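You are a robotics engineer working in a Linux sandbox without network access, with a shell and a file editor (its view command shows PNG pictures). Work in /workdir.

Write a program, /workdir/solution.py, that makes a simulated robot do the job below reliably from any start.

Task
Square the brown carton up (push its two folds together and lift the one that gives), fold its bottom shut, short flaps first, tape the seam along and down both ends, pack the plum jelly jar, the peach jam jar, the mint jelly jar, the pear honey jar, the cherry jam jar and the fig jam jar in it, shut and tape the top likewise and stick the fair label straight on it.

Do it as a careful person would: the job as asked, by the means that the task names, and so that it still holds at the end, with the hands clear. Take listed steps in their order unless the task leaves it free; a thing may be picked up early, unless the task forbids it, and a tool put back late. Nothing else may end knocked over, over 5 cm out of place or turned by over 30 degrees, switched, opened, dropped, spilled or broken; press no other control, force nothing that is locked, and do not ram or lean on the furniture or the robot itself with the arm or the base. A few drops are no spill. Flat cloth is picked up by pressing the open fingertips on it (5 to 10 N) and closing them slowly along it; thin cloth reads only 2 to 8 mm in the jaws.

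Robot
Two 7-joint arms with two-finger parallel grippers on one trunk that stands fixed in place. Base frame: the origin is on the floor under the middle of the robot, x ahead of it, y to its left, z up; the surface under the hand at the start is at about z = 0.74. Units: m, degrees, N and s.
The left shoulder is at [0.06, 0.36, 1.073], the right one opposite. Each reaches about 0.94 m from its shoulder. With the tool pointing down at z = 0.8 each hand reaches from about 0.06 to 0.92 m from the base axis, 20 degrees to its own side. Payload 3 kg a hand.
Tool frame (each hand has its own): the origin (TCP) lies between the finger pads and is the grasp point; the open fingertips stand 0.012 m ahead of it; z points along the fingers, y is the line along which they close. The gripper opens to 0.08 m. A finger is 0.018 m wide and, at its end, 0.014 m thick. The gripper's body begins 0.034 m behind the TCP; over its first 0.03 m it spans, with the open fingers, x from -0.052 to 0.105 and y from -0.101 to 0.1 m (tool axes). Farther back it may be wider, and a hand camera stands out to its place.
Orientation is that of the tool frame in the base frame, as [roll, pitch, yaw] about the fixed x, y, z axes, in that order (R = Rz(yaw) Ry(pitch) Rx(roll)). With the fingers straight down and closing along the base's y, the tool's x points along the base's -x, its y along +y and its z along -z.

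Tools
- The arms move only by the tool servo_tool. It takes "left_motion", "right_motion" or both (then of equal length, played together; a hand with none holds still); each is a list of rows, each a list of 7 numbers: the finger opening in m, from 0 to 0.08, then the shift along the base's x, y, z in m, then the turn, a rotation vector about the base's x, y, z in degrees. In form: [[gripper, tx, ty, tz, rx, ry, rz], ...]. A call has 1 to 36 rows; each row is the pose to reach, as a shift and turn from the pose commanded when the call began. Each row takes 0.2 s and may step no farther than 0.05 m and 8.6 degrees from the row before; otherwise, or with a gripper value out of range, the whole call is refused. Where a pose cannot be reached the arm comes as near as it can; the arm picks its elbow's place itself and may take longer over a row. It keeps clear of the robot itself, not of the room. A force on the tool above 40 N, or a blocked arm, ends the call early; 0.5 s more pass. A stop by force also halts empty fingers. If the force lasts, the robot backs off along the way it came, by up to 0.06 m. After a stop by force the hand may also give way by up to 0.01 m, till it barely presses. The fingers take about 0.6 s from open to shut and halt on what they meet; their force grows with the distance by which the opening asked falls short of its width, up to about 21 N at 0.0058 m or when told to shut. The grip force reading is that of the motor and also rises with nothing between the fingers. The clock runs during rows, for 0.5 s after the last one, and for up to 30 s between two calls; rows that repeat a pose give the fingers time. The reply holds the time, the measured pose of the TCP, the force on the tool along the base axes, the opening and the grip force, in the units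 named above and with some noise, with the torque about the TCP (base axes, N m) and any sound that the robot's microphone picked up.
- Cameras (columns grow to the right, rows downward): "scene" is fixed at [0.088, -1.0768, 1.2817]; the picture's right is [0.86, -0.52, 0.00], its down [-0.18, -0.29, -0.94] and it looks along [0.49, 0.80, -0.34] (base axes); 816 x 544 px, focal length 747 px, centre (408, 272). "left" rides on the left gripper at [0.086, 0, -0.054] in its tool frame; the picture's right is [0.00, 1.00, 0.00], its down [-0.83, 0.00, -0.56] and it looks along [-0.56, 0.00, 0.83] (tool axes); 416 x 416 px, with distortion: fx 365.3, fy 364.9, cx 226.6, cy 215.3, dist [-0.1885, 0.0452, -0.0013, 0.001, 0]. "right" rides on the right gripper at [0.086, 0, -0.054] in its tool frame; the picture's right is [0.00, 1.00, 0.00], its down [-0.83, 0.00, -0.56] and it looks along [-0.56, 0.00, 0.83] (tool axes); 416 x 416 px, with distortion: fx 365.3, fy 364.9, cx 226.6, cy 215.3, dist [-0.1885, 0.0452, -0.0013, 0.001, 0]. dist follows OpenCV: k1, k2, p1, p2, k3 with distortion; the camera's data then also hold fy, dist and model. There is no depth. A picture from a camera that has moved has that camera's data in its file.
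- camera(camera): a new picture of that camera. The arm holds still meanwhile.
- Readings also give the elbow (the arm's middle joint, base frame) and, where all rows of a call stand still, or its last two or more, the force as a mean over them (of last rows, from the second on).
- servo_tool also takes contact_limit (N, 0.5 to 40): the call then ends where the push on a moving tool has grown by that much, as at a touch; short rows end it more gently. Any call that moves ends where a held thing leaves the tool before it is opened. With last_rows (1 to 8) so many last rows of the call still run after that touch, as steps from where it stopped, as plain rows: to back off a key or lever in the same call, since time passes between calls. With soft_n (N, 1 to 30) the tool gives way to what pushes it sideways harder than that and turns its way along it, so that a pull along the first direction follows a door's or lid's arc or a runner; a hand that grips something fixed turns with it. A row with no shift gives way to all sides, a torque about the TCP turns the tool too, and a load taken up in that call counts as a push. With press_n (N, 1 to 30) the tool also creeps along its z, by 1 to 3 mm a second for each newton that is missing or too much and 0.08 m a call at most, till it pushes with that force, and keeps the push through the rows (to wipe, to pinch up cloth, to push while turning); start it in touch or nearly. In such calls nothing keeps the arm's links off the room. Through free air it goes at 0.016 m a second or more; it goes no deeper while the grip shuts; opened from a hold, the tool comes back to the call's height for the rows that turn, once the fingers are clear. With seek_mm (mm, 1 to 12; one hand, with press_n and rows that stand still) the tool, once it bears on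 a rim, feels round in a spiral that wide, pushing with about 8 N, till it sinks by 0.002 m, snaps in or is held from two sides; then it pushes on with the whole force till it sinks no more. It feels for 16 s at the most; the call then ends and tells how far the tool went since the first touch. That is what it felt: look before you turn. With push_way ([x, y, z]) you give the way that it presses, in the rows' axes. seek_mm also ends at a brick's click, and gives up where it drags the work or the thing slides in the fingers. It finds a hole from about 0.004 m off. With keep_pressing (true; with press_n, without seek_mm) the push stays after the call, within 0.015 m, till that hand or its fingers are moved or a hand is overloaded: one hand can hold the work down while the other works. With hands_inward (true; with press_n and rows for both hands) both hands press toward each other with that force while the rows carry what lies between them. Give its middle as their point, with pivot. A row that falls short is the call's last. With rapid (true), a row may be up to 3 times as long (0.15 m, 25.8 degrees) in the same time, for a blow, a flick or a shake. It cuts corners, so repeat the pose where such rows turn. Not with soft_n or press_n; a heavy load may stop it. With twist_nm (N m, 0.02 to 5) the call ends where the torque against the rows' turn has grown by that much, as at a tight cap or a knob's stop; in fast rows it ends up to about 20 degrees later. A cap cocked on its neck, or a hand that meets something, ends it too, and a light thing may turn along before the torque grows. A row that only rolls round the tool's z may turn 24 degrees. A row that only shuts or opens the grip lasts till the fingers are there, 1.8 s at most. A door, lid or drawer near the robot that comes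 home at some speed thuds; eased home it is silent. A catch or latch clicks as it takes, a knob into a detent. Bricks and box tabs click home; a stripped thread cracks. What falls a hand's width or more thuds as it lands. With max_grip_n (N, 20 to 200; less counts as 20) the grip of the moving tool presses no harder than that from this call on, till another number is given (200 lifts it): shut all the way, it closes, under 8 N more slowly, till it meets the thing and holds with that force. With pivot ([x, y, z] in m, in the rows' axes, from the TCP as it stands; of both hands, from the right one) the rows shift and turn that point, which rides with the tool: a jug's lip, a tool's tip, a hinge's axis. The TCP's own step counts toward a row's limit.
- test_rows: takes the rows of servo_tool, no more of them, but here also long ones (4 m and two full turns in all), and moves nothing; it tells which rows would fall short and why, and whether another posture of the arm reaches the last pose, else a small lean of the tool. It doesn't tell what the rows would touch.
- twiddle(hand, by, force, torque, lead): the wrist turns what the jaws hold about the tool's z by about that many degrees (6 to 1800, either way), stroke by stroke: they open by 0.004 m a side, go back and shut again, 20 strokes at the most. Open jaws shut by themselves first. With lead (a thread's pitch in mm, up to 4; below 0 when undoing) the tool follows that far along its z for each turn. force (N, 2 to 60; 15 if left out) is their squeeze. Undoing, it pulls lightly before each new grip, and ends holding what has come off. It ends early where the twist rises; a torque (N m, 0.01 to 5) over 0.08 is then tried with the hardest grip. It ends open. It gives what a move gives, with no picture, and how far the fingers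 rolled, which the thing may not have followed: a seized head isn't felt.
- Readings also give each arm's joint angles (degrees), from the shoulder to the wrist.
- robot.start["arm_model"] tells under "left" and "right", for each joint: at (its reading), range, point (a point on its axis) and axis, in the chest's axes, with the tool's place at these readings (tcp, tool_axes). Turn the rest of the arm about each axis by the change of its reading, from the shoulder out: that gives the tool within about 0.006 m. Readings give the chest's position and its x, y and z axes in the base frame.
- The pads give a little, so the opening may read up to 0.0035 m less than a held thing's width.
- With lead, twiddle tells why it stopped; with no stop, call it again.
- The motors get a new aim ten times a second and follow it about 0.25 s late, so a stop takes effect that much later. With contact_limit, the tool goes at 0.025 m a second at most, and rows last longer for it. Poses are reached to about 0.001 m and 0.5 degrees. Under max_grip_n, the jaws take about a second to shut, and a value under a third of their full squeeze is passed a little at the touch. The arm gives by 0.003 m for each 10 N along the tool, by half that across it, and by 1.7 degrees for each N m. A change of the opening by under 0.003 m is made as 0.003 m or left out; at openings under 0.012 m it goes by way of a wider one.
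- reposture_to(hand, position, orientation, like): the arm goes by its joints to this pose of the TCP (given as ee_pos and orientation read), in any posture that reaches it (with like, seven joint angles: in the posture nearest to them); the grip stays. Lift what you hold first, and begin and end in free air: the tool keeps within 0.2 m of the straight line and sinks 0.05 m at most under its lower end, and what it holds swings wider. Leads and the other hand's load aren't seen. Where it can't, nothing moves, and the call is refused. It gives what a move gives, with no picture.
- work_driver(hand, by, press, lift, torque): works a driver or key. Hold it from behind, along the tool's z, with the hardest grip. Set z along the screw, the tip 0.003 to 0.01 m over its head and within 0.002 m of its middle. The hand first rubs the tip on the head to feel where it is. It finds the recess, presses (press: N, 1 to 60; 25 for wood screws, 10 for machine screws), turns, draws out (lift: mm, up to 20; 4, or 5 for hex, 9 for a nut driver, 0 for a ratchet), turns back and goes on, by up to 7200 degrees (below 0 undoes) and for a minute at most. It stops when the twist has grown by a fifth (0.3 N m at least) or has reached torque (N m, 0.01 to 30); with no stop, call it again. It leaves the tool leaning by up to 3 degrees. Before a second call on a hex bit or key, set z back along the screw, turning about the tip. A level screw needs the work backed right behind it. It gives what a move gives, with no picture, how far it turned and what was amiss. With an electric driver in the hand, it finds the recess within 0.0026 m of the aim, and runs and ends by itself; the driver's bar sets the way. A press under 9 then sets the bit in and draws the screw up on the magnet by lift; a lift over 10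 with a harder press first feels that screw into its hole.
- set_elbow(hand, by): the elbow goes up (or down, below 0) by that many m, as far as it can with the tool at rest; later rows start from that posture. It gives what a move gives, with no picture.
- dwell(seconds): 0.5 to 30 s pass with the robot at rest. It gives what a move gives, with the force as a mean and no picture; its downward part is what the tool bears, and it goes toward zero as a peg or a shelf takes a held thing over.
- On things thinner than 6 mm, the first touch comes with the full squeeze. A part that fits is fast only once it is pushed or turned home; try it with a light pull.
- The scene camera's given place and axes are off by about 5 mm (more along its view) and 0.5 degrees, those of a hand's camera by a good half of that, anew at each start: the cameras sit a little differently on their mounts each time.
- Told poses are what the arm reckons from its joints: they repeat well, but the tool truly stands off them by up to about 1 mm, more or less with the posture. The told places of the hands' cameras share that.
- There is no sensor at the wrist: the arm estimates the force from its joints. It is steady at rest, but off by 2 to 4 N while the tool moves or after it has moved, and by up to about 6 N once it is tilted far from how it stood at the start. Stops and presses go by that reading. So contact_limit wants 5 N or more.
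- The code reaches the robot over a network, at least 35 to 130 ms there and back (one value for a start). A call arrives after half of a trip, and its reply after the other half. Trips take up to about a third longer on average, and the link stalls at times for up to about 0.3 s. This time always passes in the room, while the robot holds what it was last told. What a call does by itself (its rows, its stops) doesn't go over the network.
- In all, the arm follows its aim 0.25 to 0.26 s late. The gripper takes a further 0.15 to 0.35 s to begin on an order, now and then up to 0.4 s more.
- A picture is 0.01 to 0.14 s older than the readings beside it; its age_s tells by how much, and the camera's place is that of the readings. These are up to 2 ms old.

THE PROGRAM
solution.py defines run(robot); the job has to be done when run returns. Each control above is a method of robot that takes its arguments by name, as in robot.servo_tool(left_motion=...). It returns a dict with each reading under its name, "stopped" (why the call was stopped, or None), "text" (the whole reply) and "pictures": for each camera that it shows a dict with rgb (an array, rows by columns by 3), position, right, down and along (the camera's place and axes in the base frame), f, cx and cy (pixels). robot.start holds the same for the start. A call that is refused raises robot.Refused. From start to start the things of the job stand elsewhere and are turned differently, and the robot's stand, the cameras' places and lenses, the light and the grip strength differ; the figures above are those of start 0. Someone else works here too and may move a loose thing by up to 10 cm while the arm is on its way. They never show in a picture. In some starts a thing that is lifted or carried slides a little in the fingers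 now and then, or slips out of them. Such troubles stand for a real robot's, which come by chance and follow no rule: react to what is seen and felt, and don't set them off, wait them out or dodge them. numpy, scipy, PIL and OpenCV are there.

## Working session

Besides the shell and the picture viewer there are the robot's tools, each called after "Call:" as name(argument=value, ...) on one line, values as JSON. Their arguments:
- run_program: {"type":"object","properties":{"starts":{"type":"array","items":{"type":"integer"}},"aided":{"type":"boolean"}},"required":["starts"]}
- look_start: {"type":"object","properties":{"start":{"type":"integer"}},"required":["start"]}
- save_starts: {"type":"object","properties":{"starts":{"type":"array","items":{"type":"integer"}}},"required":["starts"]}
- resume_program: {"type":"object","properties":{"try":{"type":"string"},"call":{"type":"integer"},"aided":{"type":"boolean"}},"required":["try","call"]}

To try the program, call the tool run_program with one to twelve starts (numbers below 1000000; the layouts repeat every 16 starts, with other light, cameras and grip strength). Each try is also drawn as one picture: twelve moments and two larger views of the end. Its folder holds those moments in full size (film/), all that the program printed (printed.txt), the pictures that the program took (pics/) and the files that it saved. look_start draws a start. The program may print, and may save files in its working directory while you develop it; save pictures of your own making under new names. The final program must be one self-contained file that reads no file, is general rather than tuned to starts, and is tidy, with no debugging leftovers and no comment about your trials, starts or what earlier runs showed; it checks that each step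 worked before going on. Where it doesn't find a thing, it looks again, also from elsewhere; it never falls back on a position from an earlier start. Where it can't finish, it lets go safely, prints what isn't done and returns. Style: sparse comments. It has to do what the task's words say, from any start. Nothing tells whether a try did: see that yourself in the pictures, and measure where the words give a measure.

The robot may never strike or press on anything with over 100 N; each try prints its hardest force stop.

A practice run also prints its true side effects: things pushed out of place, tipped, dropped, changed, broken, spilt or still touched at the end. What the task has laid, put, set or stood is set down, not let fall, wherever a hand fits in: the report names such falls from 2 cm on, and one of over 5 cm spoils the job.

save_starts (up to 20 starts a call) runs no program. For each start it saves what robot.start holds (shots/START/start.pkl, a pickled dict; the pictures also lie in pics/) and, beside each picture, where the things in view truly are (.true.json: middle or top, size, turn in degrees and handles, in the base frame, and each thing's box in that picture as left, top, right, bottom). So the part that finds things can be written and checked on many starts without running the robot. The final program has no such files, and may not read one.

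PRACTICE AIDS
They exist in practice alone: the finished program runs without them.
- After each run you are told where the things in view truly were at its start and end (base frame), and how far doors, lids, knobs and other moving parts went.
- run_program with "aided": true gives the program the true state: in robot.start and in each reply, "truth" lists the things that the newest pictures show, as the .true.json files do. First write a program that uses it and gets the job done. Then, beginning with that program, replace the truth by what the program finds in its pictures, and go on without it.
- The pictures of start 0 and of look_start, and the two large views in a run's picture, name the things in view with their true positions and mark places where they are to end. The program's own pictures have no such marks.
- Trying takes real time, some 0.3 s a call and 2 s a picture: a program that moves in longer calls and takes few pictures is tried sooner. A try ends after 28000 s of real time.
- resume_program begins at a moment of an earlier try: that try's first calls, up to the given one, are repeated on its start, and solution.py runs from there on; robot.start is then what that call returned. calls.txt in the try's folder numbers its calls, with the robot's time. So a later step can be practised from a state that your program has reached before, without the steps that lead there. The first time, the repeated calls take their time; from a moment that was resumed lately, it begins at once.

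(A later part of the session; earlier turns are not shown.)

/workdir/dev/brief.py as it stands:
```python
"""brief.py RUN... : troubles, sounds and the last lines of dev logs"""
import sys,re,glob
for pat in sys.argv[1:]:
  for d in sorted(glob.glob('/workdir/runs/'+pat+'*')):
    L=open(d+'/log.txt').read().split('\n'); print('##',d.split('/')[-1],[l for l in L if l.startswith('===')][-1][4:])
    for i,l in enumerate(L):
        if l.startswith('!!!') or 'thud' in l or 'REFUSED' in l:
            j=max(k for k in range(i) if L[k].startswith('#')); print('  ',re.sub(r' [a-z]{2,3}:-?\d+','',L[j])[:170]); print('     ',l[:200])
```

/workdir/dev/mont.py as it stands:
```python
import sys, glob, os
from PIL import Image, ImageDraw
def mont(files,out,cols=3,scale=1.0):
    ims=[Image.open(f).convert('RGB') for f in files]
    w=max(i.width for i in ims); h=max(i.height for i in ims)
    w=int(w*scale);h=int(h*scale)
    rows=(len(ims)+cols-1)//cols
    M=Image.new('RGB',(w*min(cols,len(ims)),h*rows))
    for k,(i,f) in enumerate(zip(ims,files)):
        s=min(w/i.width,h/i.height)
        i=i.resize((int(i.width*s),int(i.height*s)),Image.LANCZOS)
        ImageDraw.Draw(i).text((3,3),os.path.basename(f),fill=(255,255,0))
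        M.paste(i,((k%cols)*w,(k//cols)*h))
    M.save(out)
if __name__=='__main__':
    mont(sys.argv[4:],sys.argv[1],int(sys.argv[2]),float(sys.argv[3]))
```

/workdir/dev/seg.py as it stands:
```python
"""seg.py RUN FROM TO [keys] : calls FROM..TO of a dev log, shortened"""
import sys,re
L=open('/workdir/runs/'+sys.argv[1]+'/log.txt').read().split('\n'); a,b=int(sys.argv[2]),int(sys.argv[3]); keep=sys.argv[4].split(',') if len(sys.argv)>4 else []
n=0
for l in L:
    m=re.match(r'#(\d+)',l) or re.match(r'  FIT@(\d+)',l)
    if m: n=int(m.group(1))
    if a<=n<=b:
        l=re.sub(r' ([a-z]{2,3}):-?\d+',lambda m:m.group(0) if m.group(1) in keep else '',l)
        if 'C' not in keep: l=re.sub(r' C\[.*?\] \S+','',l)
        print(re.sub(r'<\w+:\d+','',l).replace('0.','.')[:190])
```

```bash
cd /workdir; python dev/brief.py 061; grep -n "===" runs/061_start5/log.txt; ls runs/061_start3 | tr '\n' ' '; python dev/seg.py 061_start3 440 480
```

```text
## 061_start1 STEP 10 packing the jars, after call 342, real 1172 s
   #9 7s take_jar:806<park_jars:831 | l [0.629,0.161,0.866] F[-1,0,1] o0.0739 m58/4  C[0.713,-0.047,0.742] -100.0/0
      !!! TROUBLE in making room round the carton: a jar isn't where it was
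   #116 146s slide_flat:890 | r [0.701,-0.119,0.765] F[0,0,2] o0.0800 m48/2  C[0.713,-0.047,0.742] -100.0/0
      !!! TROUBLE in sliding the carton into reach: stopped in row 3 (right hand): the force on the tool passed its limit at 40 N (the readings are from after the stop); the commanded pose is now the measur
   #237 399s press_until:1054<lay_tape:1106 | r [0.4,-0.076,0.971] F[-9,2,-6] o0.0221 m9/4 q[-21,-9,45,165,130,75,-55]  C[0.689,-0.165,0.859] 2.0/90
      !!! TROUBLE in taping the bottom: the tape doesn't take on the near end
   #364 624s pack:859 | l [0.76,0.521,0.916] F[-1,0,2] o0.0000 m58/4  C[0.66,-0.172,0.787] 173.0/90 
      !!! TROUBLE in packing the jars: stopped in row 4 (left hand): the held thing left the tool; the commanded pose is now the measured one
   #392 660s pack:859 | l [0.764,0.528,0.918] F[1,0,1] o0.0000 m57/4  C[0.66,-0.172,0.787] 173.0/90 
      !!! TROUBLE in packing the jars: stopped in row 4 (left hand): the held thing left the tool; the commanded pose is now the measured one
   #476 794s pack:859 | r [0.589,-0.72,0.935] F[1,0,-1] o0.0073 m68/4  C[0.66,-0.172,0.787] 173.0/90
      !!! TROUBLE in packing the jars: stopped in row 4 (right hand): the held thing left the tool; the commanded pose is now the measured one
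## 061_start3 STEP 14 pressing the label on, after call 468, real 1796 s
   #469 886s press_label:1152 | r [0.605,-0.054,1.011] F[1,0,0] o0.0795 m68/4  C[0.664,-0.171,0.787] 172.0/90
      !!! TROUBLE in pressing the label on: the label isn't on the carton
   #477 902s press_label:1152 | r [0.606,-0.054,1.009] F[-1,0,3] o0.0795 m68/4  C[0.664,-0.171,0.787] 172.0/90
      !!! TROUBLE in pressing the label on: the label isn't on the carton
   #485 914s press_label:1152 | r [0.605,-0.053,1.01] F[-1,-2,2] o0.0795 m68/4  C[0.664,-0.171,0.787] 172.0/90
      !!! TROUBLE in pressing the label on: the label isn't on the carton
## 061_start5 STEP 15 end, after call 547, real 1995 s
   #35 48s shut:513<take_jar:811 | l [0.906,0.12,0.798] F[2,2,0] o0.0000 m23/2  C[0.68,-0.084,0.742] -64.0/0
      !!! TROUBLE in making room round the carton: the fingers missed a jar
   #137 182s slide_flat:890 | r [0.702,-0.127,0.765] F[0,0,2] o0.0798 m49/2  C[0.682,-0.058,0.742] -75.0/0
      !!! TROUBLE in sliding the carton into reach: stopped in row 3 (right hand): the force on the tool passed its limit at 40 N (the readings are from after the stop); the commanded pose is now the measur
## 061_start7 STEP 15 end, after call 675, real 2894 s
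   #20 24s take_jar:806<park_jars:831 | l [0.737,0.133,0.865] F[0,-1,-2] o0.0739 m55/2  C[0.726,-0.035,0.742] -90.0/0
      !!! TROUBLE in making room round the carton: a jar isn't where it was
   #456 852s overlook:767<see_box:786 | l [0.564,0.053,1.15] F[0,-1,-1] o0.0800 m67/2 | r [0.565,-0.248,1.151] F[1,1,2] o0.0800 m58/4  C[0.662,-0.172,0.787] 172.0/90
      !!! TROUBLE in taping the top: the tape doesn't cover the seam and both ends
   #545 1032s overlook:767<see_box:786 | l [0.566,0.053,1.15] F[-1,0,-2] o0.0800 m68/2 | r [0.565,-0.249,1.15] F[2,0,1] o0.0800 m57/4  C[0.664,-0.172,0.787] 172.0/90
      !!! TROUBLE in taping the top: the tape doesn't cover the seam and both ends
1:=== STEP 0 making room round the carton, after call 0, real 0 s
88:=== STEP 1 checking the hand cameras, after call 98, real 165 s
99:=== STEP 2 sliding the carton into reach, after call 118, real 188 s
145:=== STEP 3 squaring the carton, after call 168, real 284 s
169:=== STEP 4 standing it bottom up, after call 194, real 434 s
180:=== STEP 5 folding the short bottom flaps, after call 204, real 487 s
189:=== STEP 6 folding the long bottom flaps, after call 213, real 545 s
198:=== STEP 7 taping the bottom, after call 222, real 602 s
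308:=== STEP 8 turning the carton over, after call 320, real 1118 s
325:=== STEP 9 opening the top, after call 337, real 1194 s
346:=== STEP 10 packing the jars, after call 359, real 1288 s
419:=== STEP 11 shutting the top, after call 444, real 1472 s
435:=== STEP 12 taping the top, after call 460, real 1568 s
493:=== STEP 13 laying the label, after call 513, real 1846 s
515:=== STEP 14 pressing the label on, after call 537, real 1934 s
526:=== STEP 15 end, after call 547, real 1995 s
calls.txt film film.png fit006.jpg fit008.jpg fit098.jpg fit105.jpg fit109.jpg fit120.jpg fit131.jpg fit145.jpg fit154.jpg fit163.jpg fit171.jpg fit173.jpg fit205.jpg fit215.jpg fit232.jpg fit242.jpg fit254.jpg fit339.jpg fit355.jpg fit363.jpg fit395.jpg fit403.jpg fit405.jpg fit437.jpg fit447.jpg fit450.jpg fit452.jpg fit486.jpg log.txt pics printed.txt solution.py state01.pkl state02.pkl state03.pkl state04.pkl state05.pkl state06.pkl state07.pkl state08.pkl state09.pkl state10.pkl state11.pkl state12.pkl state13.pkl state14.pkl #440 832s is_taped:1065 | l [.566,.053,1.151] F[0,1,0] o.0799 m68/2 
#441 836s is_taped:1063 | r [.794,-.124,.923] F[1,1,3] o.0795 m36/4 
#443 839s is_taped:1065 | r [.564,-.248,1.152] F[0,1,2] o.0795 m58/4 
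#444 840s wait:517 | l [.566,.053,1.15] F[1,1,-1] o.0799 m68/2 | r [.565,-.248,1.152] F[0,1,1] o.0795 m58/4 
=== STEP 13 laying the label, after call 444, real 1704 s
#445 841s overlook:767 | l [.567,.052,1.151] F[1,1,-1] o.0799 m68/2 | r [.566,-.249,1.152] F[0,1,2] o.0795 m58/4 
  FIT@447 [ .6716 -.0977] [-7.8 91.  9.  9.  9.  9. ] share [.9] sd [.2 .2] [.2 .3 8.  8.  8.  8. ] err [-1.2 -.5] dyaw .2 
#448 844s stick_label:1121 | r [.58,-.448,1.101] F[1,0,1] o.0795 m54/4 
#449 846s scan:742 | l [.601,.251,1.16] F[1,0,-1] o.0799 m64/3 
  FIT@450 [.7725 .2976] [28.1] share [.94, .57] sd [.6 .6] [.9] err [-.5 -2.4] dyaw .1 
#451 849s stick_label:1123 | l [.712,.299,.977] F[1,1,-1] o.0799 m57/2 
  FIT@452 [.7728 .2988] [28.1] share [.99] sd [.3 .3] [.4] err [-.2 -1.2] dyaw .1 
#453 851s stick_label:1134 | l [.677,.248,.973] F[3,1,-2] o.0304 m61/2 
#454 853s reposture:521 | l [.694,.258,.893] F[2,0,-3] o.0304 m54/4 q[-14,27,28,119,-106,39,37] 
#455 856s stick_label:1136 | l [.733,.278,.831] F[2,-1,-1] o.0304 m52/5 
#456 857s shut:513 | l [.734,.278,.835] F[1,-1,8] o.0010 m52/5 
#457 860s stick_label:1138 | l [.746,.285,.884] F[3,0,0] o.0003 m64/2 
#458 862s stick_label:1139 | l [.742,.283,.924] F[3,1,0] o.0003 m63/4 
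#459 866s stick_label:1140 | l [.657,-.062,.928] F[3,0,-1] o.0000 m59/5 
#460 870s stick_label:1141 | r [.708,-.12,1.041] F[0,0,2] o.0795 m60/4 
#463 871s stick_label:1143 | l [.658,-.062,.913] F[4,2,1] o.0000 m57/5 
#464 874s stick_label:1144 | l [.637,-.059,.861] F[7,-2,0] o.0000 m49/5 
#465 875s stick_label:1145 | l [.636,-.059,.864] F[3,0,-2] o.0083 m49/5 
#466 878s stick_label:1146 | l [.606,-.055,.874] F[4,1,1] o.0083 m49/5 
#467 881s stick_label:1147 | l [.58,.318,1.1] F[2,0,1] o.0083 m18/6 
#468 883s wait:517 | l [.58,.318,1.1] F[2,0,1] o.0083 m18/6 | r [.708,-.12,1.041] F[-2,-1,3] o.0795 m60/4 
=== STEP 14 pressing the label on, after call 468, real 1796 s
#469 886s press_label:1152 | r [.605,-.054,1.011] F[1,0,0] o.0795 m68/4 
!!! TROUBLE in pressing the label on: the label isn't on the carton
#471 888s let_go:719 | r [.606,-.055,1.061] F[-1,0,1] o.0795 m72/4 
#472 889s let_go:720 | r [.606,-.054,1.08] F[-1,0,1] o.0795 m74/4 
#473 892s let_go:719 | l [.543,.324,1.132] F[3,0,-1] o.0234 m11/6 q[-21,-17,12,132,-133,-21,36] 
#474 892s let_go:720 | l [.543,.324,1.132] F[3,1,-1] o.0234 m11/6 q[-21,-17,12,132,-133,-21,36] 
#475 896s reposture:521 | l [.58,.32,1.101] F[1,2,0] o.0234 m53/4 q[-15,-6,18,121,2,65,3] 
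#476 899s reposture:521 | r [.58,-.449,1.1] F[0,0,1] o.0795 m54/4 q[-7,-5,-3,120,0,65,-9] 
#477 902s press_label:1152 | r [.606,-.054,1.009] F[-1,0,3] o.0795 m68/4 
!!! TROUBLE in pressing the label on: the label isn't on the carton
#479 904s let_go:719 | r [.606,-.056,1.061] F[0,1,2] o.0795 m72/4 
#480 905s let_go:720 | r [.605,-.056,1.081] F[0,0,1] o.0795 m73/4 
```

```bash
cd /workdir; grep -n "FIT@" runs/061_start7/log.txt | cut -c1-260 | tail -32; ls runs/061_start7/pics | tail -60 | tr '\n' ' '
```

```text
152:  FIT@174 [ 0.6853 -0.1001] [-6.9 90.4 90.  90.  -1.3 -0.3] share [0.92] sd [0.2 0.3] [0.2 0.2 8.  8.  0.5 0.5] err [-0.1  0. ] dyaw 0.1  C[0.677,-0.174,0.859] -7.0/90 bbf:-1 btf:0 bw:90 fbf:-1 ftf:0 lbf:93 ltf:0 lw:90 rbf:94 rtf:-0 rw:90
161:  FIT@183 [ 0.6837 -0.0993] [-7.2 90.3 90.  90.  49.4 51.8] share [0.81, 0.95, 0.93] sd [0.2 0.2] [0.2 0.2 8.  8.  0.8 0.7] err [-0.1 -0.1] dyaw -0.2  C[0.675,-0.173,0.859] -7.0/90 bbf:49 btf:0 bw:90 fbf:51 ftf:0 lbf:93 ltf:0 lw:90 rbf:94 rtf:-0 rw:90
169:  FIT@191 [ 0.7765 -0.542 ] [16.9] share [0.63] sd [0.7 0.3] [0.2] err [-2.8 -1.8] dyaw -0.1 
171:  FIT@193 [ 0.7765 -0.5421] [16.8] share [0.59] sd [0.6 0.3] [0.2] err [-2.7 -2. ] dyaw -0.2 
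210:  FIT@225 [ 0.685  -0.0991] [-6.2 89.6 90.  90.  90.  90. ] share [0.9, 0.84, 0.74] sd [0.2 0.2] [0.2 0.2 8.  8.  8.  8. ] err [-0.5  0.1] dyaw -0.2  C[0.677,-0.173,0.859] -6.0/90 bbf:90 btf:0 bw:91 fbf:90 ftf:0 lbf:93 ltf:0 lw:89 rbf:94 rtf:-0 rw:89
218:  FIT@235 [ 0.6852 -0.0991] [-6.2 89.5 90.  90.  90.  90. ] share [0.9] sd [0.2 0.2] [0.2 0.2 8.  8.  8.  8. ] err [-0.5  0.1] dyaw -0.2  C[0.677,-0.173,0.859] -6.0/90 bbf:90 btf:0 bw:91 fbf:90 ftf:0 lbf:93 ltf:0 lw:89 rbf:94 rtf:0 rw:89
235:  FIT@252 [ 0.6793 -0.1446] [-8.3 91.4  0.8  0.2  2.   2.8] share [0.89] sd [0.3 0.3] [0.2 0.2 0.4 0.7 0.5 0.4] err [0.4 0.7] dyaw -0.3  C[0.67,-0.219,0.787] 172.0/90 bbf:90 btf:1 bw:91 fbf:90 ftf:1 lbf:92 ltf:0 lw:89 rbf:93 rtf:0 rw:89
244:  FIT@262 [ 0.6803 -0.0994] [-8.1 91.3  0.7  0.2 -0.7  2.6] share [0.87] sd [0.3 0.3] [0.2 0.2 0.4 0.7 0.5 0.4] err [-0.6 -0.2] dyaw -0.1  C[0.672,-0.173,0.787] 172.0/90 bbf:90 btf:-1 bw:91 fbf:90 ftf:1 lbf:92 ltf:0 lw:89 rbf:93 rtf:0 rw:89
256:  FIT@274 [ 0.6693 -0.0981] [ -8.1  90.8 -61.1 -64.  -67.1 -67.2] share [0.79] sd [0.3 0.2] [0.2 0.3 0.9 3.  0.5 0.4] err [-1.1  0.2] dyaw -0.1  C[0.661,-0.172,0.787] 172.0/90 bbf:90 btf:-68 bw:91 fbf:90 ftf:-67 lbf:91 ltf:-60 lw:89 rbf:92 rtf:-65 rw:89
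329:  FIT@359 [ 0.6694 -0.097 ] [ -8.3  90.9 -61.6 -64.8 -67.4 -67.3] share [0.79] sd [0.3 0.2] [0.2 0.3 0.9 2.6 0.5 0.4] err [-0.2  0.3] dyaw -0.3  C[0.66,-0.171,0.787] 172.0/90 bbf:90 btf:-68 bw:91 fbf:90 ftf:-67 lbf:90 ltf:-60 lw:89 rbf:90 rtf:-65 rw:89
345:  FIT@375 [ 0.6686 -0.0974] [-8.4 91.2 72.4 73.6 38.2 40.9] share [0.73, 0.77, 0.9] sd [0.2 0.2] [0.2 0.2 2.  2.2 0.3 0.7] err [-0.7 -0.1] dyaw -0.4  C[0.66,-0.171,0.787] 172.0/90 bbf:90 btf:38 bw:91 fbf:90 ftf:41 lbf:90 ltf:87 lw:89 rbf:90 rtf:86 rw:89
353:  FIT@383 [ 0.7768 -0.5405] [16.9] share [0.66] sd [0.6 0.3] [0.2] err [-2.5 -2.4] dyaw -0.1 
355:  FIT@385 [ 0.7768 -0.5407] [16.9] share [0.62] sd [0.6 0.3] [0.2] err [-2.5 -2.5] dyaw -0.1 
394:  FIT@417 [ 0.6699 -0.0973] [-8.3 91.  90.  90.  78.4 57.4] share [0.85, 0.86, 0.82] sd [0.3 0.2] [0.2 0.3 8.  8.  1.6 7.5] err [-0.6 -0. ] dyaw -0.3  C[0.661,-0.171,0.787] 172.0/90 bbf:90 btf:90 bw:91 fbf:90 ftf:90 lbf:90 ltf:90 lw:89 rbf:90 rtf:90 rw:89
402:  FIT@425 [ 0.7773 -0.5382] [16.4] share [0.6] sd [0.6 0.3] [0.2] err [-1.7 -1.6] dyaw 0.4 
404:  FIT@427 [ 0.7774 -0.5383] [16.4] share [0.61] sd [0.6 0.3] [0.2] err [-1.6 -1.7] dyaw 0.4 
442:  FIT@458 [ 0.6706 -0.0974] [-8.3 91.  90.  90.  78.  57. ] share [0.85, 0.87, 0.83] sd [0.3 0.2] [0.2 0.3 8.  8.  1.7 7.6] err [-0.8  0.9] dyaw -0.3  C[0.662,-0.172,0.787] 172.0/90 bbf:90 btf:90 bw:91 fbf:90 ftf:90 lbf:90 ltf:90 lw:89 rbf:90 rtf:90 rw:89
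451:  FIT@467 [ 0.6707 -0.0973] [-8.2 91.  90.  90.  78.4 57.3] share [0.85, 0.87, 0.79] sd [0.3 0.2] [0.2 0.3 8.  8.  1.6 7.5] err [-0.5  0.9] dyaw -0.2  C[0.662,-0.172,0.787] 172.0/90 bbf:90 btf:90 bw:91 fbf:90 ftf:90 lbf:90 ltf:90 lw:89 rbf:90 rtf:90 rw:89
459:  FIT@475 [ 0.7774 -0.5361] [15.9] share [0.62] sd [0.6 0.3] [0.2] err [-2.3 -2. ] dyaw -0.1 
461:  FIT@477 [ 0.7771 -0.5363] [15.8] share [0.58] sd [0.6 0.3] [0.2] err [-2.6 -2.4] dyaw -0.2 
500:  FIT@508 [ 0.6716 -0.0979] [-8.2 90.8 90.  90.  78.6 57.1] share [0.84, 0.87, 0.83] sd [0.3 0.2] [0.2 0.3 8.  8.  1.6 7.2] err [-1.   0.4] dyaw -0.2  C[0.663,-0.172,0.787] 172.0/90 bbf:90 btf:90 bw:91 fbf:90 ftf:90 lbf:90 ltf:90 lw:89 rbf:90 rtf:90 rw:89
508:  FIT@516 [ 0.778  -0.5363] [15.6] share [0.58] sd [0.6 0.3] [0.2] err [-2.6 -2.6] dyaw -0.4 
547:  FIT@547 [ 0.6723 -0.0983] [-8.2 90.8 90.  90.  78.2 57.3] share [0.87, 0.88, 0.83] sd [0.3 0.2] [0.2 0.3 8.  8.  1.7 7.3] err [-1.2  0. ] dyaw -0.2  C[0.664,-0.172,0.787] 172.0/90 bbf:90 btf:90 bw:91 fbf:90 ftf:90 lbf:90 ltf:90 lw:89 rbf:90 rtf:90 rw:89
556:  FIT@556 [ 0.6725 -0.0981] [-8.2 91.  90.  90.  78.4 57.5] share [0.86, 0.87, 0.82] sd [0.3 0.2] [0.2 0.3 8.  8.  1.6 7.3] err [-0.9  0.2] dyaw -0.2  C[0.664,-0.172,0.787] 172.0/90 bbf:90 btf:90 bw:91 fbf:90 ftf:90 lbf:90 ltf:90 lw:89 rbf:90 rtf:90 rw:89
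564:  FIT@564 [ 0.7783 -0.5367] [15.6] share [0.58] sd [0.6 0.3] [0.2] err [-2.3 -2. ] dyaw -0.4 
603:  FIT@595 [ 0.6727 -0.0983] [-8.2 90.9 90.  90.  78.4 57.1] share [0.85, 0.87, 0.82] sd [0.3 0.2] [0.2 0.3 8.  8.  1.6 7.5] err [-0.7  0. ] dyaw -0.2  C[0.664,-0.172,0.787] 172.0/90 bbf:90 btf:90 bw:91 fbf:90 ftf:90 lbf:90 ltf:90 lw:89 rbf:90 rtf:90 rw:89
611:  FIT@603 [ 0.7791 -0.5367] [15.5] share [0.59] sd [0.6 0.3] [0.2] err [-2.4 -2.1] dyaw 0.5 
650:  FIT@634 [ 0.674  -0.0983] [-8.1 91.  90.  90.  90.  90. ] share [0.87, 0.87, 0.84] sd [0.2 0.2] [0.2 0.3 8.  8.  8.  8. ] err [-0.3 -0.1] dyaw -0.1  C[0.665,-0.172,0.787] 172.0/90 bbf:90 btf:90 bw:91 fbf:90 ftf:90 lbf:90 ltf:90 lw:89 rbf:90 rtf:90 rw:89
658:  FIT@644 [ 0.674  -0.0983] [-8.1 91.  90.  90.  90.  90. ] share [0.86] sd [0.2 0.2] [0.2 0.3 8.  8.  8.  8. ] err [-0.3 -0. ] dyaw -0.1  C[0.665,-0.172,0.787] 172.0/90 bbf:90 btf:90 bw:91 fbf:90 ftf:90 lbf:90 ltf:90 lw:89 rbf:90 rtf:90 rw:89
661:  FIT@647 [0.807  0.2917] [23.7] share [0.79] sd [0.7 0.5] [0.8] err [-2.  -0.3] dyaw -0.3 
663:  FIT@649 [0.8087 0.292 ] [23.6] share [0.99] sd [0.3 0.3] [0.4] err [-0.3 -0. ] dyaw -0.4 
680:  FIT@667 [ 0.6779 -0.0642] [-7.8] share [0.93] sd [0.4 0.4] [0.6] err [-1.1 -0.2] dyaw 0.2 
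476_right.json 476_right.png 478_right.json 478_right.png 509_left.json 509_left.png 510_right.json 510_right.png 519_left.json 519_left.png 520_right.json 520_right.png 528_right.json 528_right.png 530_right.json 530_right.png 562_left.json 562_left.png 563_right.json 563_right.png 571_right.json 571_right.png 602_left.json 602_left.png 603_right.json 603_right.png 611_left.json 611_left.png 612_right.json 612_right.png 620_right.json 620_right.png 652_left.json 652_left.png 653_right.json 653_right.png 661_right.json 661_right.png 692_left.json 692_left.png 693_right.json 693_right.png 695_left.json 695_left.png 698_right.json 698_right.png 702_left.json 702_left.png 703_right.json 703_right.png 706_left.json 706_left.png 708_left.json 708_left.png 718_right.json 718_right.png 719_left.json 719_left.png 727_right.json 727_right.png 
```

```bash
cd /workdir; ls runs/061_start3/pics | tail -24 | tr '\n' ' '; ls runs/061_start3/film; cd runs; python ../dev/mont.py ../v/a.png 2 0.6 061_start7/fit417.jpg 061_start7/fit375.jpg
```

```text
489_right.json 489_right.png 491_left.json 491_left.png 494_right.json 494_right.png 498_left.json 498_left.png 499_right.json 499_right.png 503_left.json 503_left.png 505_left.json 505_left.png 514_right.json 514_right.png 515_left.json 515_left.png 523_right.json 523_right.png 532_right.json 532_right.png 540_right.json 540_right.png 00_0s.png
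01_36s.png
02_75s.png
03_98s.png
04_136s.png
05_209s.png
06_298s.png
07_422s.png
08_581s.png
09_679s.png
10_800s.png
11_915s.png
```

View /workdir/v/a.png

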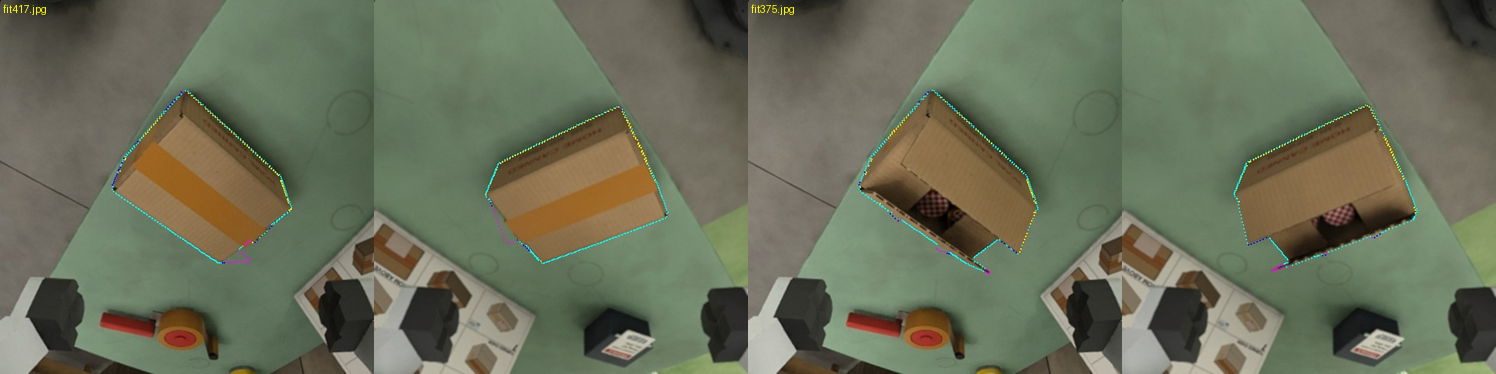

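```bash
cd /workdir/runs/061_start3; python ../../dev/mont.py ../../v/a.png 3 1.0 pics/505_left.png pics/514_right.png pics/515_left.png pics/523_right.png ../061_start7/pics/718_right.png ../061_start7/pics/719_left.png; grep -n -i "label" printed.txt calls.txt | head; sed -n '/STEP 13/,/STEP 14/p' log.txt | grep -v "^#" | cut -c1-250
```

```text
printed.txt:1:trouble 14: the label isn't on the carton
printed.txt:2:trouble 14: the label isn't on the carton
printed.txt:3:trouble 14: the label isn't on the carton
=== STEP 13 laying the label, after call 444, real 1704 s
  FIT@447 [ 0.6716 -0.0977] [-7.8 91.  90.  90.  90.  90. ] share [0.9] sd [0.2 0.2] [0.2 0.3 8.  8.  8.  8. ] err [-1.2 -0.5] dyaw 0.2  C[0.664,-0.171,0.787] 172.0/90 bbf:90 btf:90 bw:91 fbf:90 ftf:90 lbf:90 ltf:90 lw:89 rbf:90 rtf:90 rw:89
  FIT@450 [0.7725 0.2976] [28.1] share [0.94, 0.57] sd [0.6 0.6] [0.9] err [-0.5 -2.4] dyaw 0.1 
  FIT@452 [0.7728 0.2988] [28.1] share [0.99] sd [0.3 0.3] [0.4] err [-0.2 -1.2] dyaw 0.1 
=== STEP 14 pressing the label on, after call 468, real 1796 s
```

View /workdir/v/a.png

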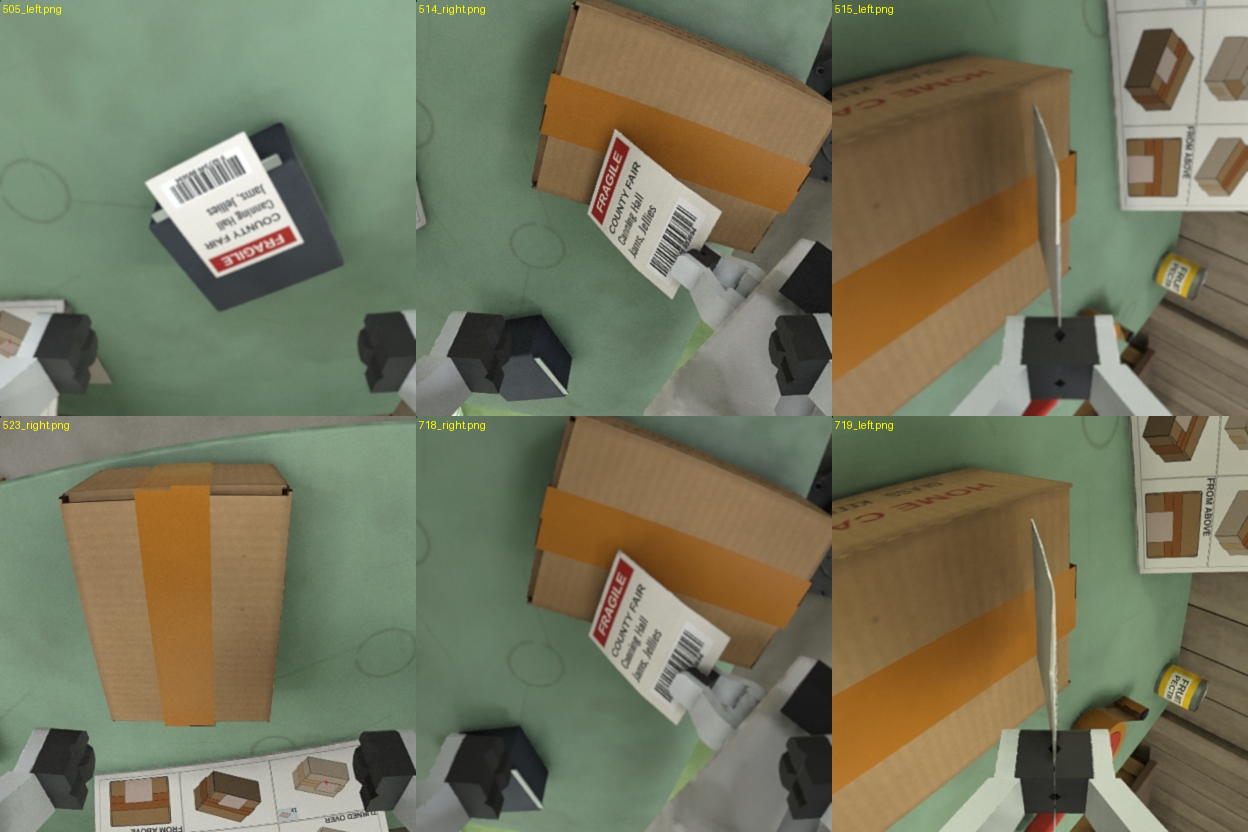

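View /workdir/runs/061_start3/film.png

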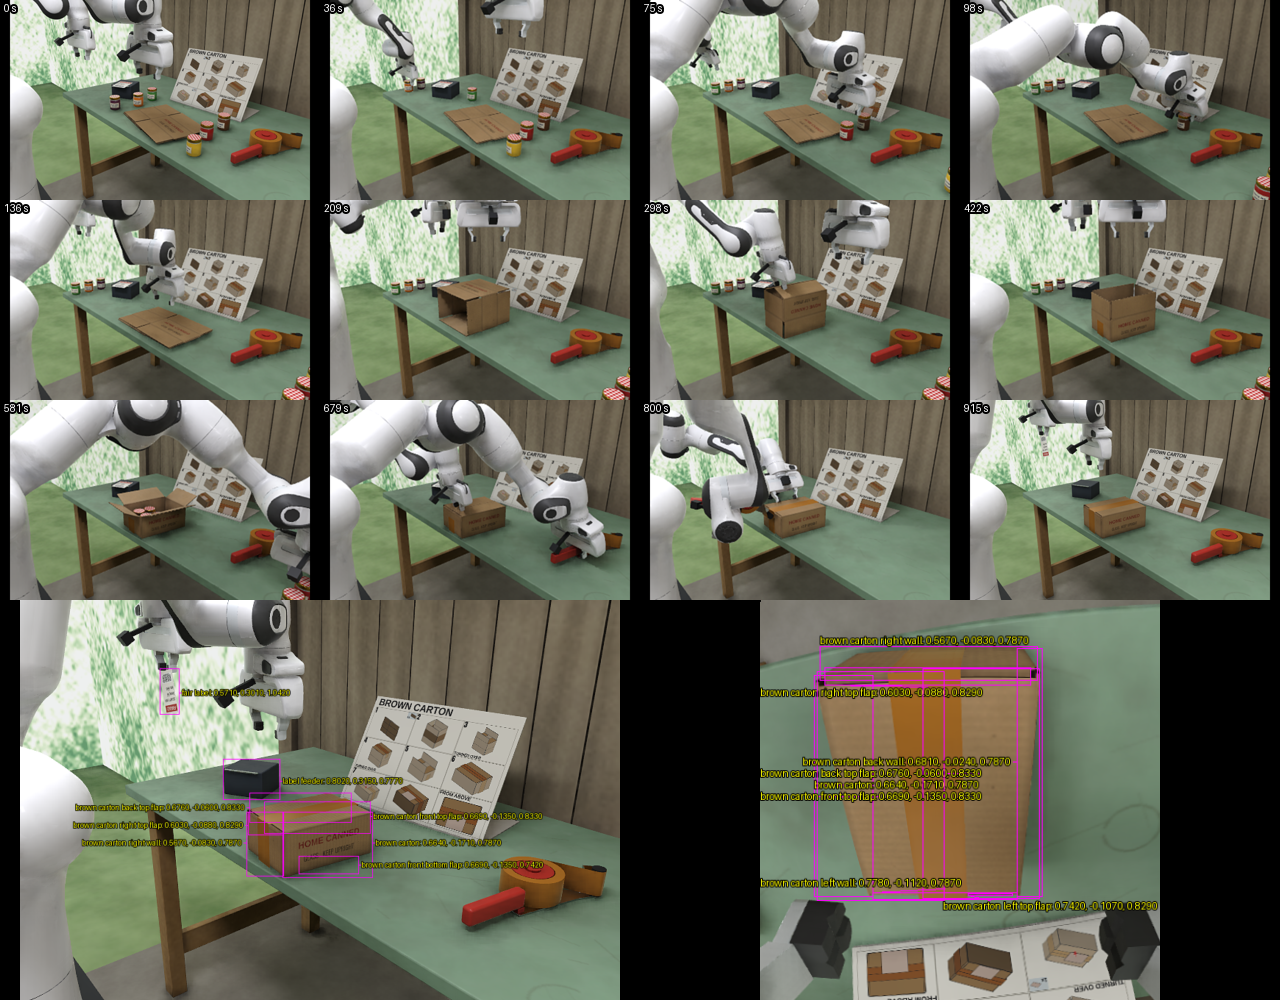

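```bash
cd /workdir
grep -h "as was asked" -r runs/0[0-5]*/log.txt | head -2 | cut -c1-300
for s in 1 3 5 7; do grep "FIT@" runs/061_start$s/log.txt | awk 'NF>0' | grep -E "\[ ?-?[0-9.]+ +[0-9.]+ ?\] share" | cut -c1-120; echo; done
ls runs/061_start5/pics | tail -10 | tr '\n' ' '; ls runs/060_start0/pics | tail -12 | tr '\n' ' '; cat runs/061_start5/pics/$(ls runs/061_start5/pics | grep left.json | tail -1)
```

```text
   TEXT stopped in row 9 (right hand): the force on the tool changed by as much as was asked; the commanded pose now lies on the row's line, as far along as the tool got
   TEXT stopped in row 9 (right hand): the force on the tool changed by as much as was asked; the commanded pose now lies on the row's line, as far along as the tool got
  FIT@114 [ 0.7129 -0.0479] [-100.     1.9] share [0.94] sd [0.2 0.2] [0.1 0.2] err [-0.1 -0.9] dyaw -0.0  C[0.713,-0.04
  FIT@125 [ 0.7125 -0.048 ] [-100.1    1.8] share [0.94] sd [0.2 0.2] [0.1 0.2] err [-0.5 -1. ] dyaw -0.1  C[0.713,-0.04
  FIT@132 [ 0.7084 -0.049 ] [-97.3   1.8] share [0.95] sd [0.2 0.2] [0.1 0.2] err [-0.6  0. ] dyaw -0.3  C[0.709,-0.049,
  FIT@139 [ 0.7057 -0.0498] [-95.6   1.8] share [0.94] sd [0.2 0.2] [0.1 0.2] err [-0.3 -0.8] dyaw -0.6  C[0.706,-0.049,
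  FIT@146 [ 0.7036 -0.0491] [-92.7   1.9] share [0.94] sd [0.2 0.2] [0.1 0.2] err [-0.4 -0.1] dyaw -0.7  C[0.704,-0.049,
  FIT@150 [ 0.7038 -0.049 ] [-92.6   1.9] share [0.95, 0.95, 0.22, 0.36, 0.23] sd [0.2 0.2] [0.1 0.2] err [-0.2  0. ] dy
  FIT@161 [ 0.7053 -0.0556] [-92.7  23. ] share [0.93, 0.93, 0.93] sd [0.2 0.2] [0.1 0.2] err [0.3 0.4] dyaw -0.7  C[0.7
  FIT@172 [ 0.7052 -0.0548] [-92.4  91. ] share [0.95, 0.94] sd [0.2 0.3] [0.1 0.2] err [0.2 0.2] dyaw -0.4  C[0.705,-0.

  FIT@98 [ 0.7386 -0.0217] [-103.3    2.2] share [0.92] sd [0.2 0.2] [0.1 0.2] err [-0.4 -0.7] dyaw -0.3  C[0.739,-0.021
  FIT@105 [ 0.7027 -0.0476] [-91.4   2.2] share [0.92] sd [0.2 0.2] [0.1 0.2] err [-1.3 -0.6] dyaw -0.4  C[0.704,-0.047,
  FIT@109 [ 0.7027 -0.0475] [-91.5   2.1] share [0.96, 0.95, 0.26, 0.37, 0.25] sd [0.2 0.2] [0.1 0.2] err [-1.3 -0.5] dy
  FIT@120 [ 0.704  -0.0559] [-91.9  23.7] share [0.93, 0.93, 0.93] sd [0.3 0.2] [0.1 0.2] err [-1.   0.1] dyaw 0.1  C[0.
  FIT@131 [ 0.7039 -0.055 ] [-91.5  91.9] share [0.88, 0.65] sd [0.2 0.3] [0.1 0.2] err [-0.1 -1. ] dyaw -0.5  C[0.704,-

  FIT@121 [ 0.6812 -0.0831] [-64.2   2.3] share [0.85] sd [0.2 0.2] [0.1 0.2] err [1.2 0.9] dyaw -0.2  C[0.68,-0.084,0.7
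  FIT@128 [ 0.6805 -0.0633] [-70.9   2.2] share [0.83] sd [0.3 0.3] [0.1 0.2] err [1.5 0.7] dyaw 0.1  C[0.679,-0.064,0.7
  FIT@135 [ 0.6831 -0.0576] [-75.2   2.2] share [0.89] sd [0.2 0.2] [0.1 0.2] err [1.1 0.4] dyaw -0.2  C[0.682,-0.058,0.
  FIT@146 [ 0.6831 -0.0573] [-75.3   2.2] share [0.9] sd [0.2 0.2] [0.1 0.2] err [1.1 0.7] dyaw -0.3  C[0.682,-0.058,0.7
  FIT@153 [ 0.6861 -0.054 ] [-78.7   2.2] share [0.9] sd [0.2 0.2] [0.1 0.2] err [ 1.1 -0. ] dyaw 0.3  C[0.685,-0.054,0.
  FIT@160 [ 0.6908 -0.0516] [-82.9   2.3] share [0.9] sd [0.2 0.2] [0.1 0.2] err [0.8 0.4] dyaw 0.1  C[0.69,-0.052,0.742
  FIT@167 [ 0.6944 -0.0505] [-85.2   2.2] share [0.92] sd [0.2 0.2] [0.1 0.2] err [0.4 0.5] dyaw -0.2  C[0.694,-0.051,0.
  FIT@171 [ 0.6946 -0.0506] [-85.2   2.7] share [0.92, 0.92, 0.26, 0.38, 0.25] sd [0.2 0.2] [0.1 0.2] err [0.6 0.4] dyaw
  FIT@182 [ 0.6975 -0.0588] [-85.6  23.3] share [0.86, 0.86, 0.87] sd [0.2 0.2] [0.1 0.2] err [0.5 1.2] dyaw 0.4  C[0.69
  FIT@193 [ 0.697  -0.0581] [-85.3  91.4] share [0.91, 0.91] sd [0.2 0.3] [0.1 0.2] err [1.  0.9] dyaw 0.7  C[0.696,-0.0

  FIT@118 [ 0.7252 -0.0348] [-90.3   1.9] share [0.89] sd [0.2 0.3] [0.1 0.2] err [-0.8  0.2] dyaw -0.3  C[0.726,-0.035,
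  FIT@125 [ 0.7025 -0.0473] [-90.2   2. ] share [0.84] sd [0.2 0.3] [0.1 0.2] err [-1.5  0.7] dyaw -0.2  C[0.704,-0.048,
  FIT@129 [ 0.7025 -0.0475] [-90.2   2. ] share [0.85, 0.85, 0.24, 0.4, 0.24] sd [0.2 0.3] [0.1 0.2] err [-1.5  0.5] dya
  FIT@140 [ 0.705  -0.0466] [-90.3  23.1] share [0.94, 0.93, 0.93] sd [0.3 0.3] [0.1 0.2] err [0.  0.4] dyaw -0.3  C[0.7
  FIT@151 [ 0.7043 -0.0452] [-89.7  92. ] share [0.93, 0.93] sd [0.2 0.3] [0.1 0.2] err [-0.7  0.8] dyaw 0.3  C[0.705,-0

575_left.json 575_left.png 577_left.json 577_left.png 586_right.json 586_right.png 587_left.json 587_left.png 595_right.json 595_right.png 486_right.json 486_right.png 489_left.json 489_left.png 491_left.json 491_left.png 501_right.json 501_right.png 502_left.json 502_left.png 510_right.json 510_right.png {"position": [0.6333, 0.03, 0.9637], "right": [0.6385, -0.0856, 0.7649], "down": [-0.5356, -0.7632, 0.3616], "along": [0.5528, -0.6405, -0.5331], "f": 365.3, "cx": 226.6, "cy": 215.3, "fy": 364.9, "dist": [-0.1885, 0.0452, -0.0013, 0.001, 0], "model": "radial", "age_s": 0.113}
```

```bash
cd /workdir; for s in 3 5 7; do grep -n "camera\|servo" runs/061_start$s/calls.txt | tail -2 | cut -c1-200; done; python dev/seg.py 061_start5 522 547; python dev/seg.py 061_start1 222 238 C
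```

```text
485:485 914.5 s servo_tool
486:486 914.6 s camera
545:545 1005.0 s servo_tool
546:546 1008.2 s servo_tool
673:673 1282.1 s servo_tool
674:674 1286.0 s servo_tool
#522 948s stick_label:1134 | l [.776,.327,.972] F[2,0,1] o.0304 m52/2 
#523 951s reposture:521 | l [.795,.32,.892] F[3,2,2] o.0304 m24/6 q[-31,52,30,87,-120,-9,-8] 
#524 954s stick_label:1136 | l [.837,.305,.831] F[2,3,0] o.0304 m18/6 
#525 955s shut:513 | l [.839,.305,.837] F[2,2,8] o.0005 m18/6 
#526 959s stick_label:1138 | l [.85,.301,.884] F[3,2,2] o.0003 m36/2 
#527 960s stick_label:1139 | l [.845,.302,.923] F[3,1,2] o.0003 m40/2 
#528 965s stick_label:1140 | l [.662,-.062,.928] F[2,3,3] o.0003 m57/5 
#529 968s stick_label:1141 | r [.712,-.121,1.041] F[0,-1,0] o.0796 m59/4 
#532 969s stick_label:1143 | l [.662,-.062,.912] F[1,1,3] o.0003 m55/5 
#533 972s stick_label:1144 | l [.641,-.059,.861] F[3,3,2] o.0003 m48/5 
#534 973s stick_label:1145 | l [.641,-.059,.865] F[2,3,2] o.0086 m48/5 
#535 976s stick_label:1146 | l [.611,-.055,.874] F[3,2,3] o.0086 m49/5 
#536 979s stick_label:1147 | l [.58,.321,1.1] F[3,2,1] o.0086 m18/6 
#537 980s wait:517 | l [.58,.321,1.1] F[3,1,1] o.0086 m18/6 | r [.712,-.121,1.04] F[0,0,0] o.0796 m59/4 
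=== STEP 14 pressing the label on, after call 537, real 1934 s
#538 984s press_label:1152 | r [.609,-.056,1.01] F[0,0,0] o.0796 m68/4 
  FIT@539 [ .6837 -.0643] [-7.4] share [1.0] sd [.3 .2] [.4] err [.7 .7] dyaw .6 
#540 986s press_label:1158 | r [.721,-.069,.867] F[1,0,2] o.0395 m54/2 
#541 994s press_label:1159 | r [.646,-.059,.848] F[-3,-2,10] o.0393 m62/2 
#542 995s press_label:1159 | r [.646,-.06,.854] F[0,-1,0] o.0395 m63/2 
#543 996s press_label:1158 | r [.721,-.069,.866] F[1,-1,0] o.0000 m54/2 
#544 1004s press_label:1159 | r [.647,-.06,.848] F[0,-3,9] o.0000 m62/2 
#545 1005s press_label:1159 | r [.646,-.059,.854] F[1,0,0] o.0000 m63/2 
#546 1008s press_label:1160 | r [.58,-.45,1.1] F[0,0,0] o.0801 m54/4 
#547 1009s wait:517 | l [.58,.321,1.1] F[2,4,3] o.0086 m18/6 | r [.58,-.45,1.1] F[1,-1,0] o.0801 m54/4 
=== STEP 15 end, after call 547, real 1995 s

#222 368s press_until:1054 | r [.778,-.102,1.044] F[6,3,-7] o.0221 m58/2  C[.67,-.171,.859] -4.0/90
#223 369s press_until:1054 | r [.776,-.102,1.043] F[7,2,-6] o.0221 m59/2  C[.67,-.172,.859] -4.0/90
    TEXT heard: rip
#224 371s lay_tape:1093 | r [.767,-.101,1.078] F[6,2,-8] o.0223 m63/2  C[.669,-.172,.86] -4.0/90
    TEXT heard: rip
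#225 374s lay_tape:1094 | r [.786,-.102,1.102] F[1,2,-6] o.0221 m54/7  C[.67,-.172,.859] -4.0/90
#226 375s lay_tape:1096 | r [.786,-.102,1.099] F[1,4,4] o.0221 m54/7  C[.67,-.172,.859] -4.0/90
    TEXT heard: rip
#227 376s lay_tape:1097 | r [.756,-.101,1.096] F[2,2,5] o.0221 m52/7  C[.67,-.171,.859] -4.0/90
    TEXT heard: rip
#228 380s lay_tape:1100 | l [.676,-.034,.926] F[0,-2,3] o.0703 m42/2  C[.67,-.171,.859] -4.0/90
#229 381s lay_tape:1101 | l [.676,-.034,.921] F[-2,-1,15] o.0703 m41/2  C[.67,-.171,.859] -4.0/90
#230 387s lay_tape:1102 | r [.54,-.085,1.096] F[2,1,5] o.0221 m37/4  C[.67,-.172,.859] -4.0/90
    TEXT heard: rip, rip, rip, rip
#231 394s lay_tape:1104 | r [.382,-.074,.973] F[2,2,-5] o.0221 m6/4 q[-20,-12,46,168,134,78,-55]  C[.67,-.172,.859] -4.0/90
    TEXT heard: rip
#232 395s press_until:1054 | r [.387,-.076,.973] F[-3,2,-6] o.0221 m7/4 q[-20,-11,46,167,132,77,-55]  C[.67,-.172,.859] -4.0/90
#233 395s press_until:1054 | r [.389,-.075,.972] F[-6,2,-6] o.0221 m7/4 q[-21,-11,45,166,132,77,-55]  C[.672,-.171,.859] -4.0/90
#234 396s press_until:1054 | r [.391,-.075,.972] F[-9,2,-6] o.0221 m8/4 q[-21,-10,45,166,131,76,-55]  C[.674,-.171,.859] -3.0/90
#235 397s press_until:1054 | r [.394,-.075,.972] F[-8,2,-6] o.0221 m8/4 q[-21,-10,45,166,131,76,-54]  C[.678,-.17,.859] -2.0/90
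#236 398s press_until:1054 | r [.398,-.076,.971] F[-6,3,-7] o.0221 m9/4 q[-21,-9,45,165,131,76,-55]  C[.686,-.166,.859] 1.0/90
#237 399s press_until:1054 | r [.4,-.076,.971] F[-9,2,-6] o.0221 m9/4 q[-21,-9,45,165,130,75,-55]  C[.689,-.165,.859] 2.0/90
!!! TROUBLE in taping the bottom: the tape doesn't take on the near end
#238 400s let_go:715 | r [.403,-.076,1.074] F[2,2,-6] o.0221 m8/4 q[-15,-34,40,166,130,75,-32]  C[.688,-.166,.859] 2.0/90
```

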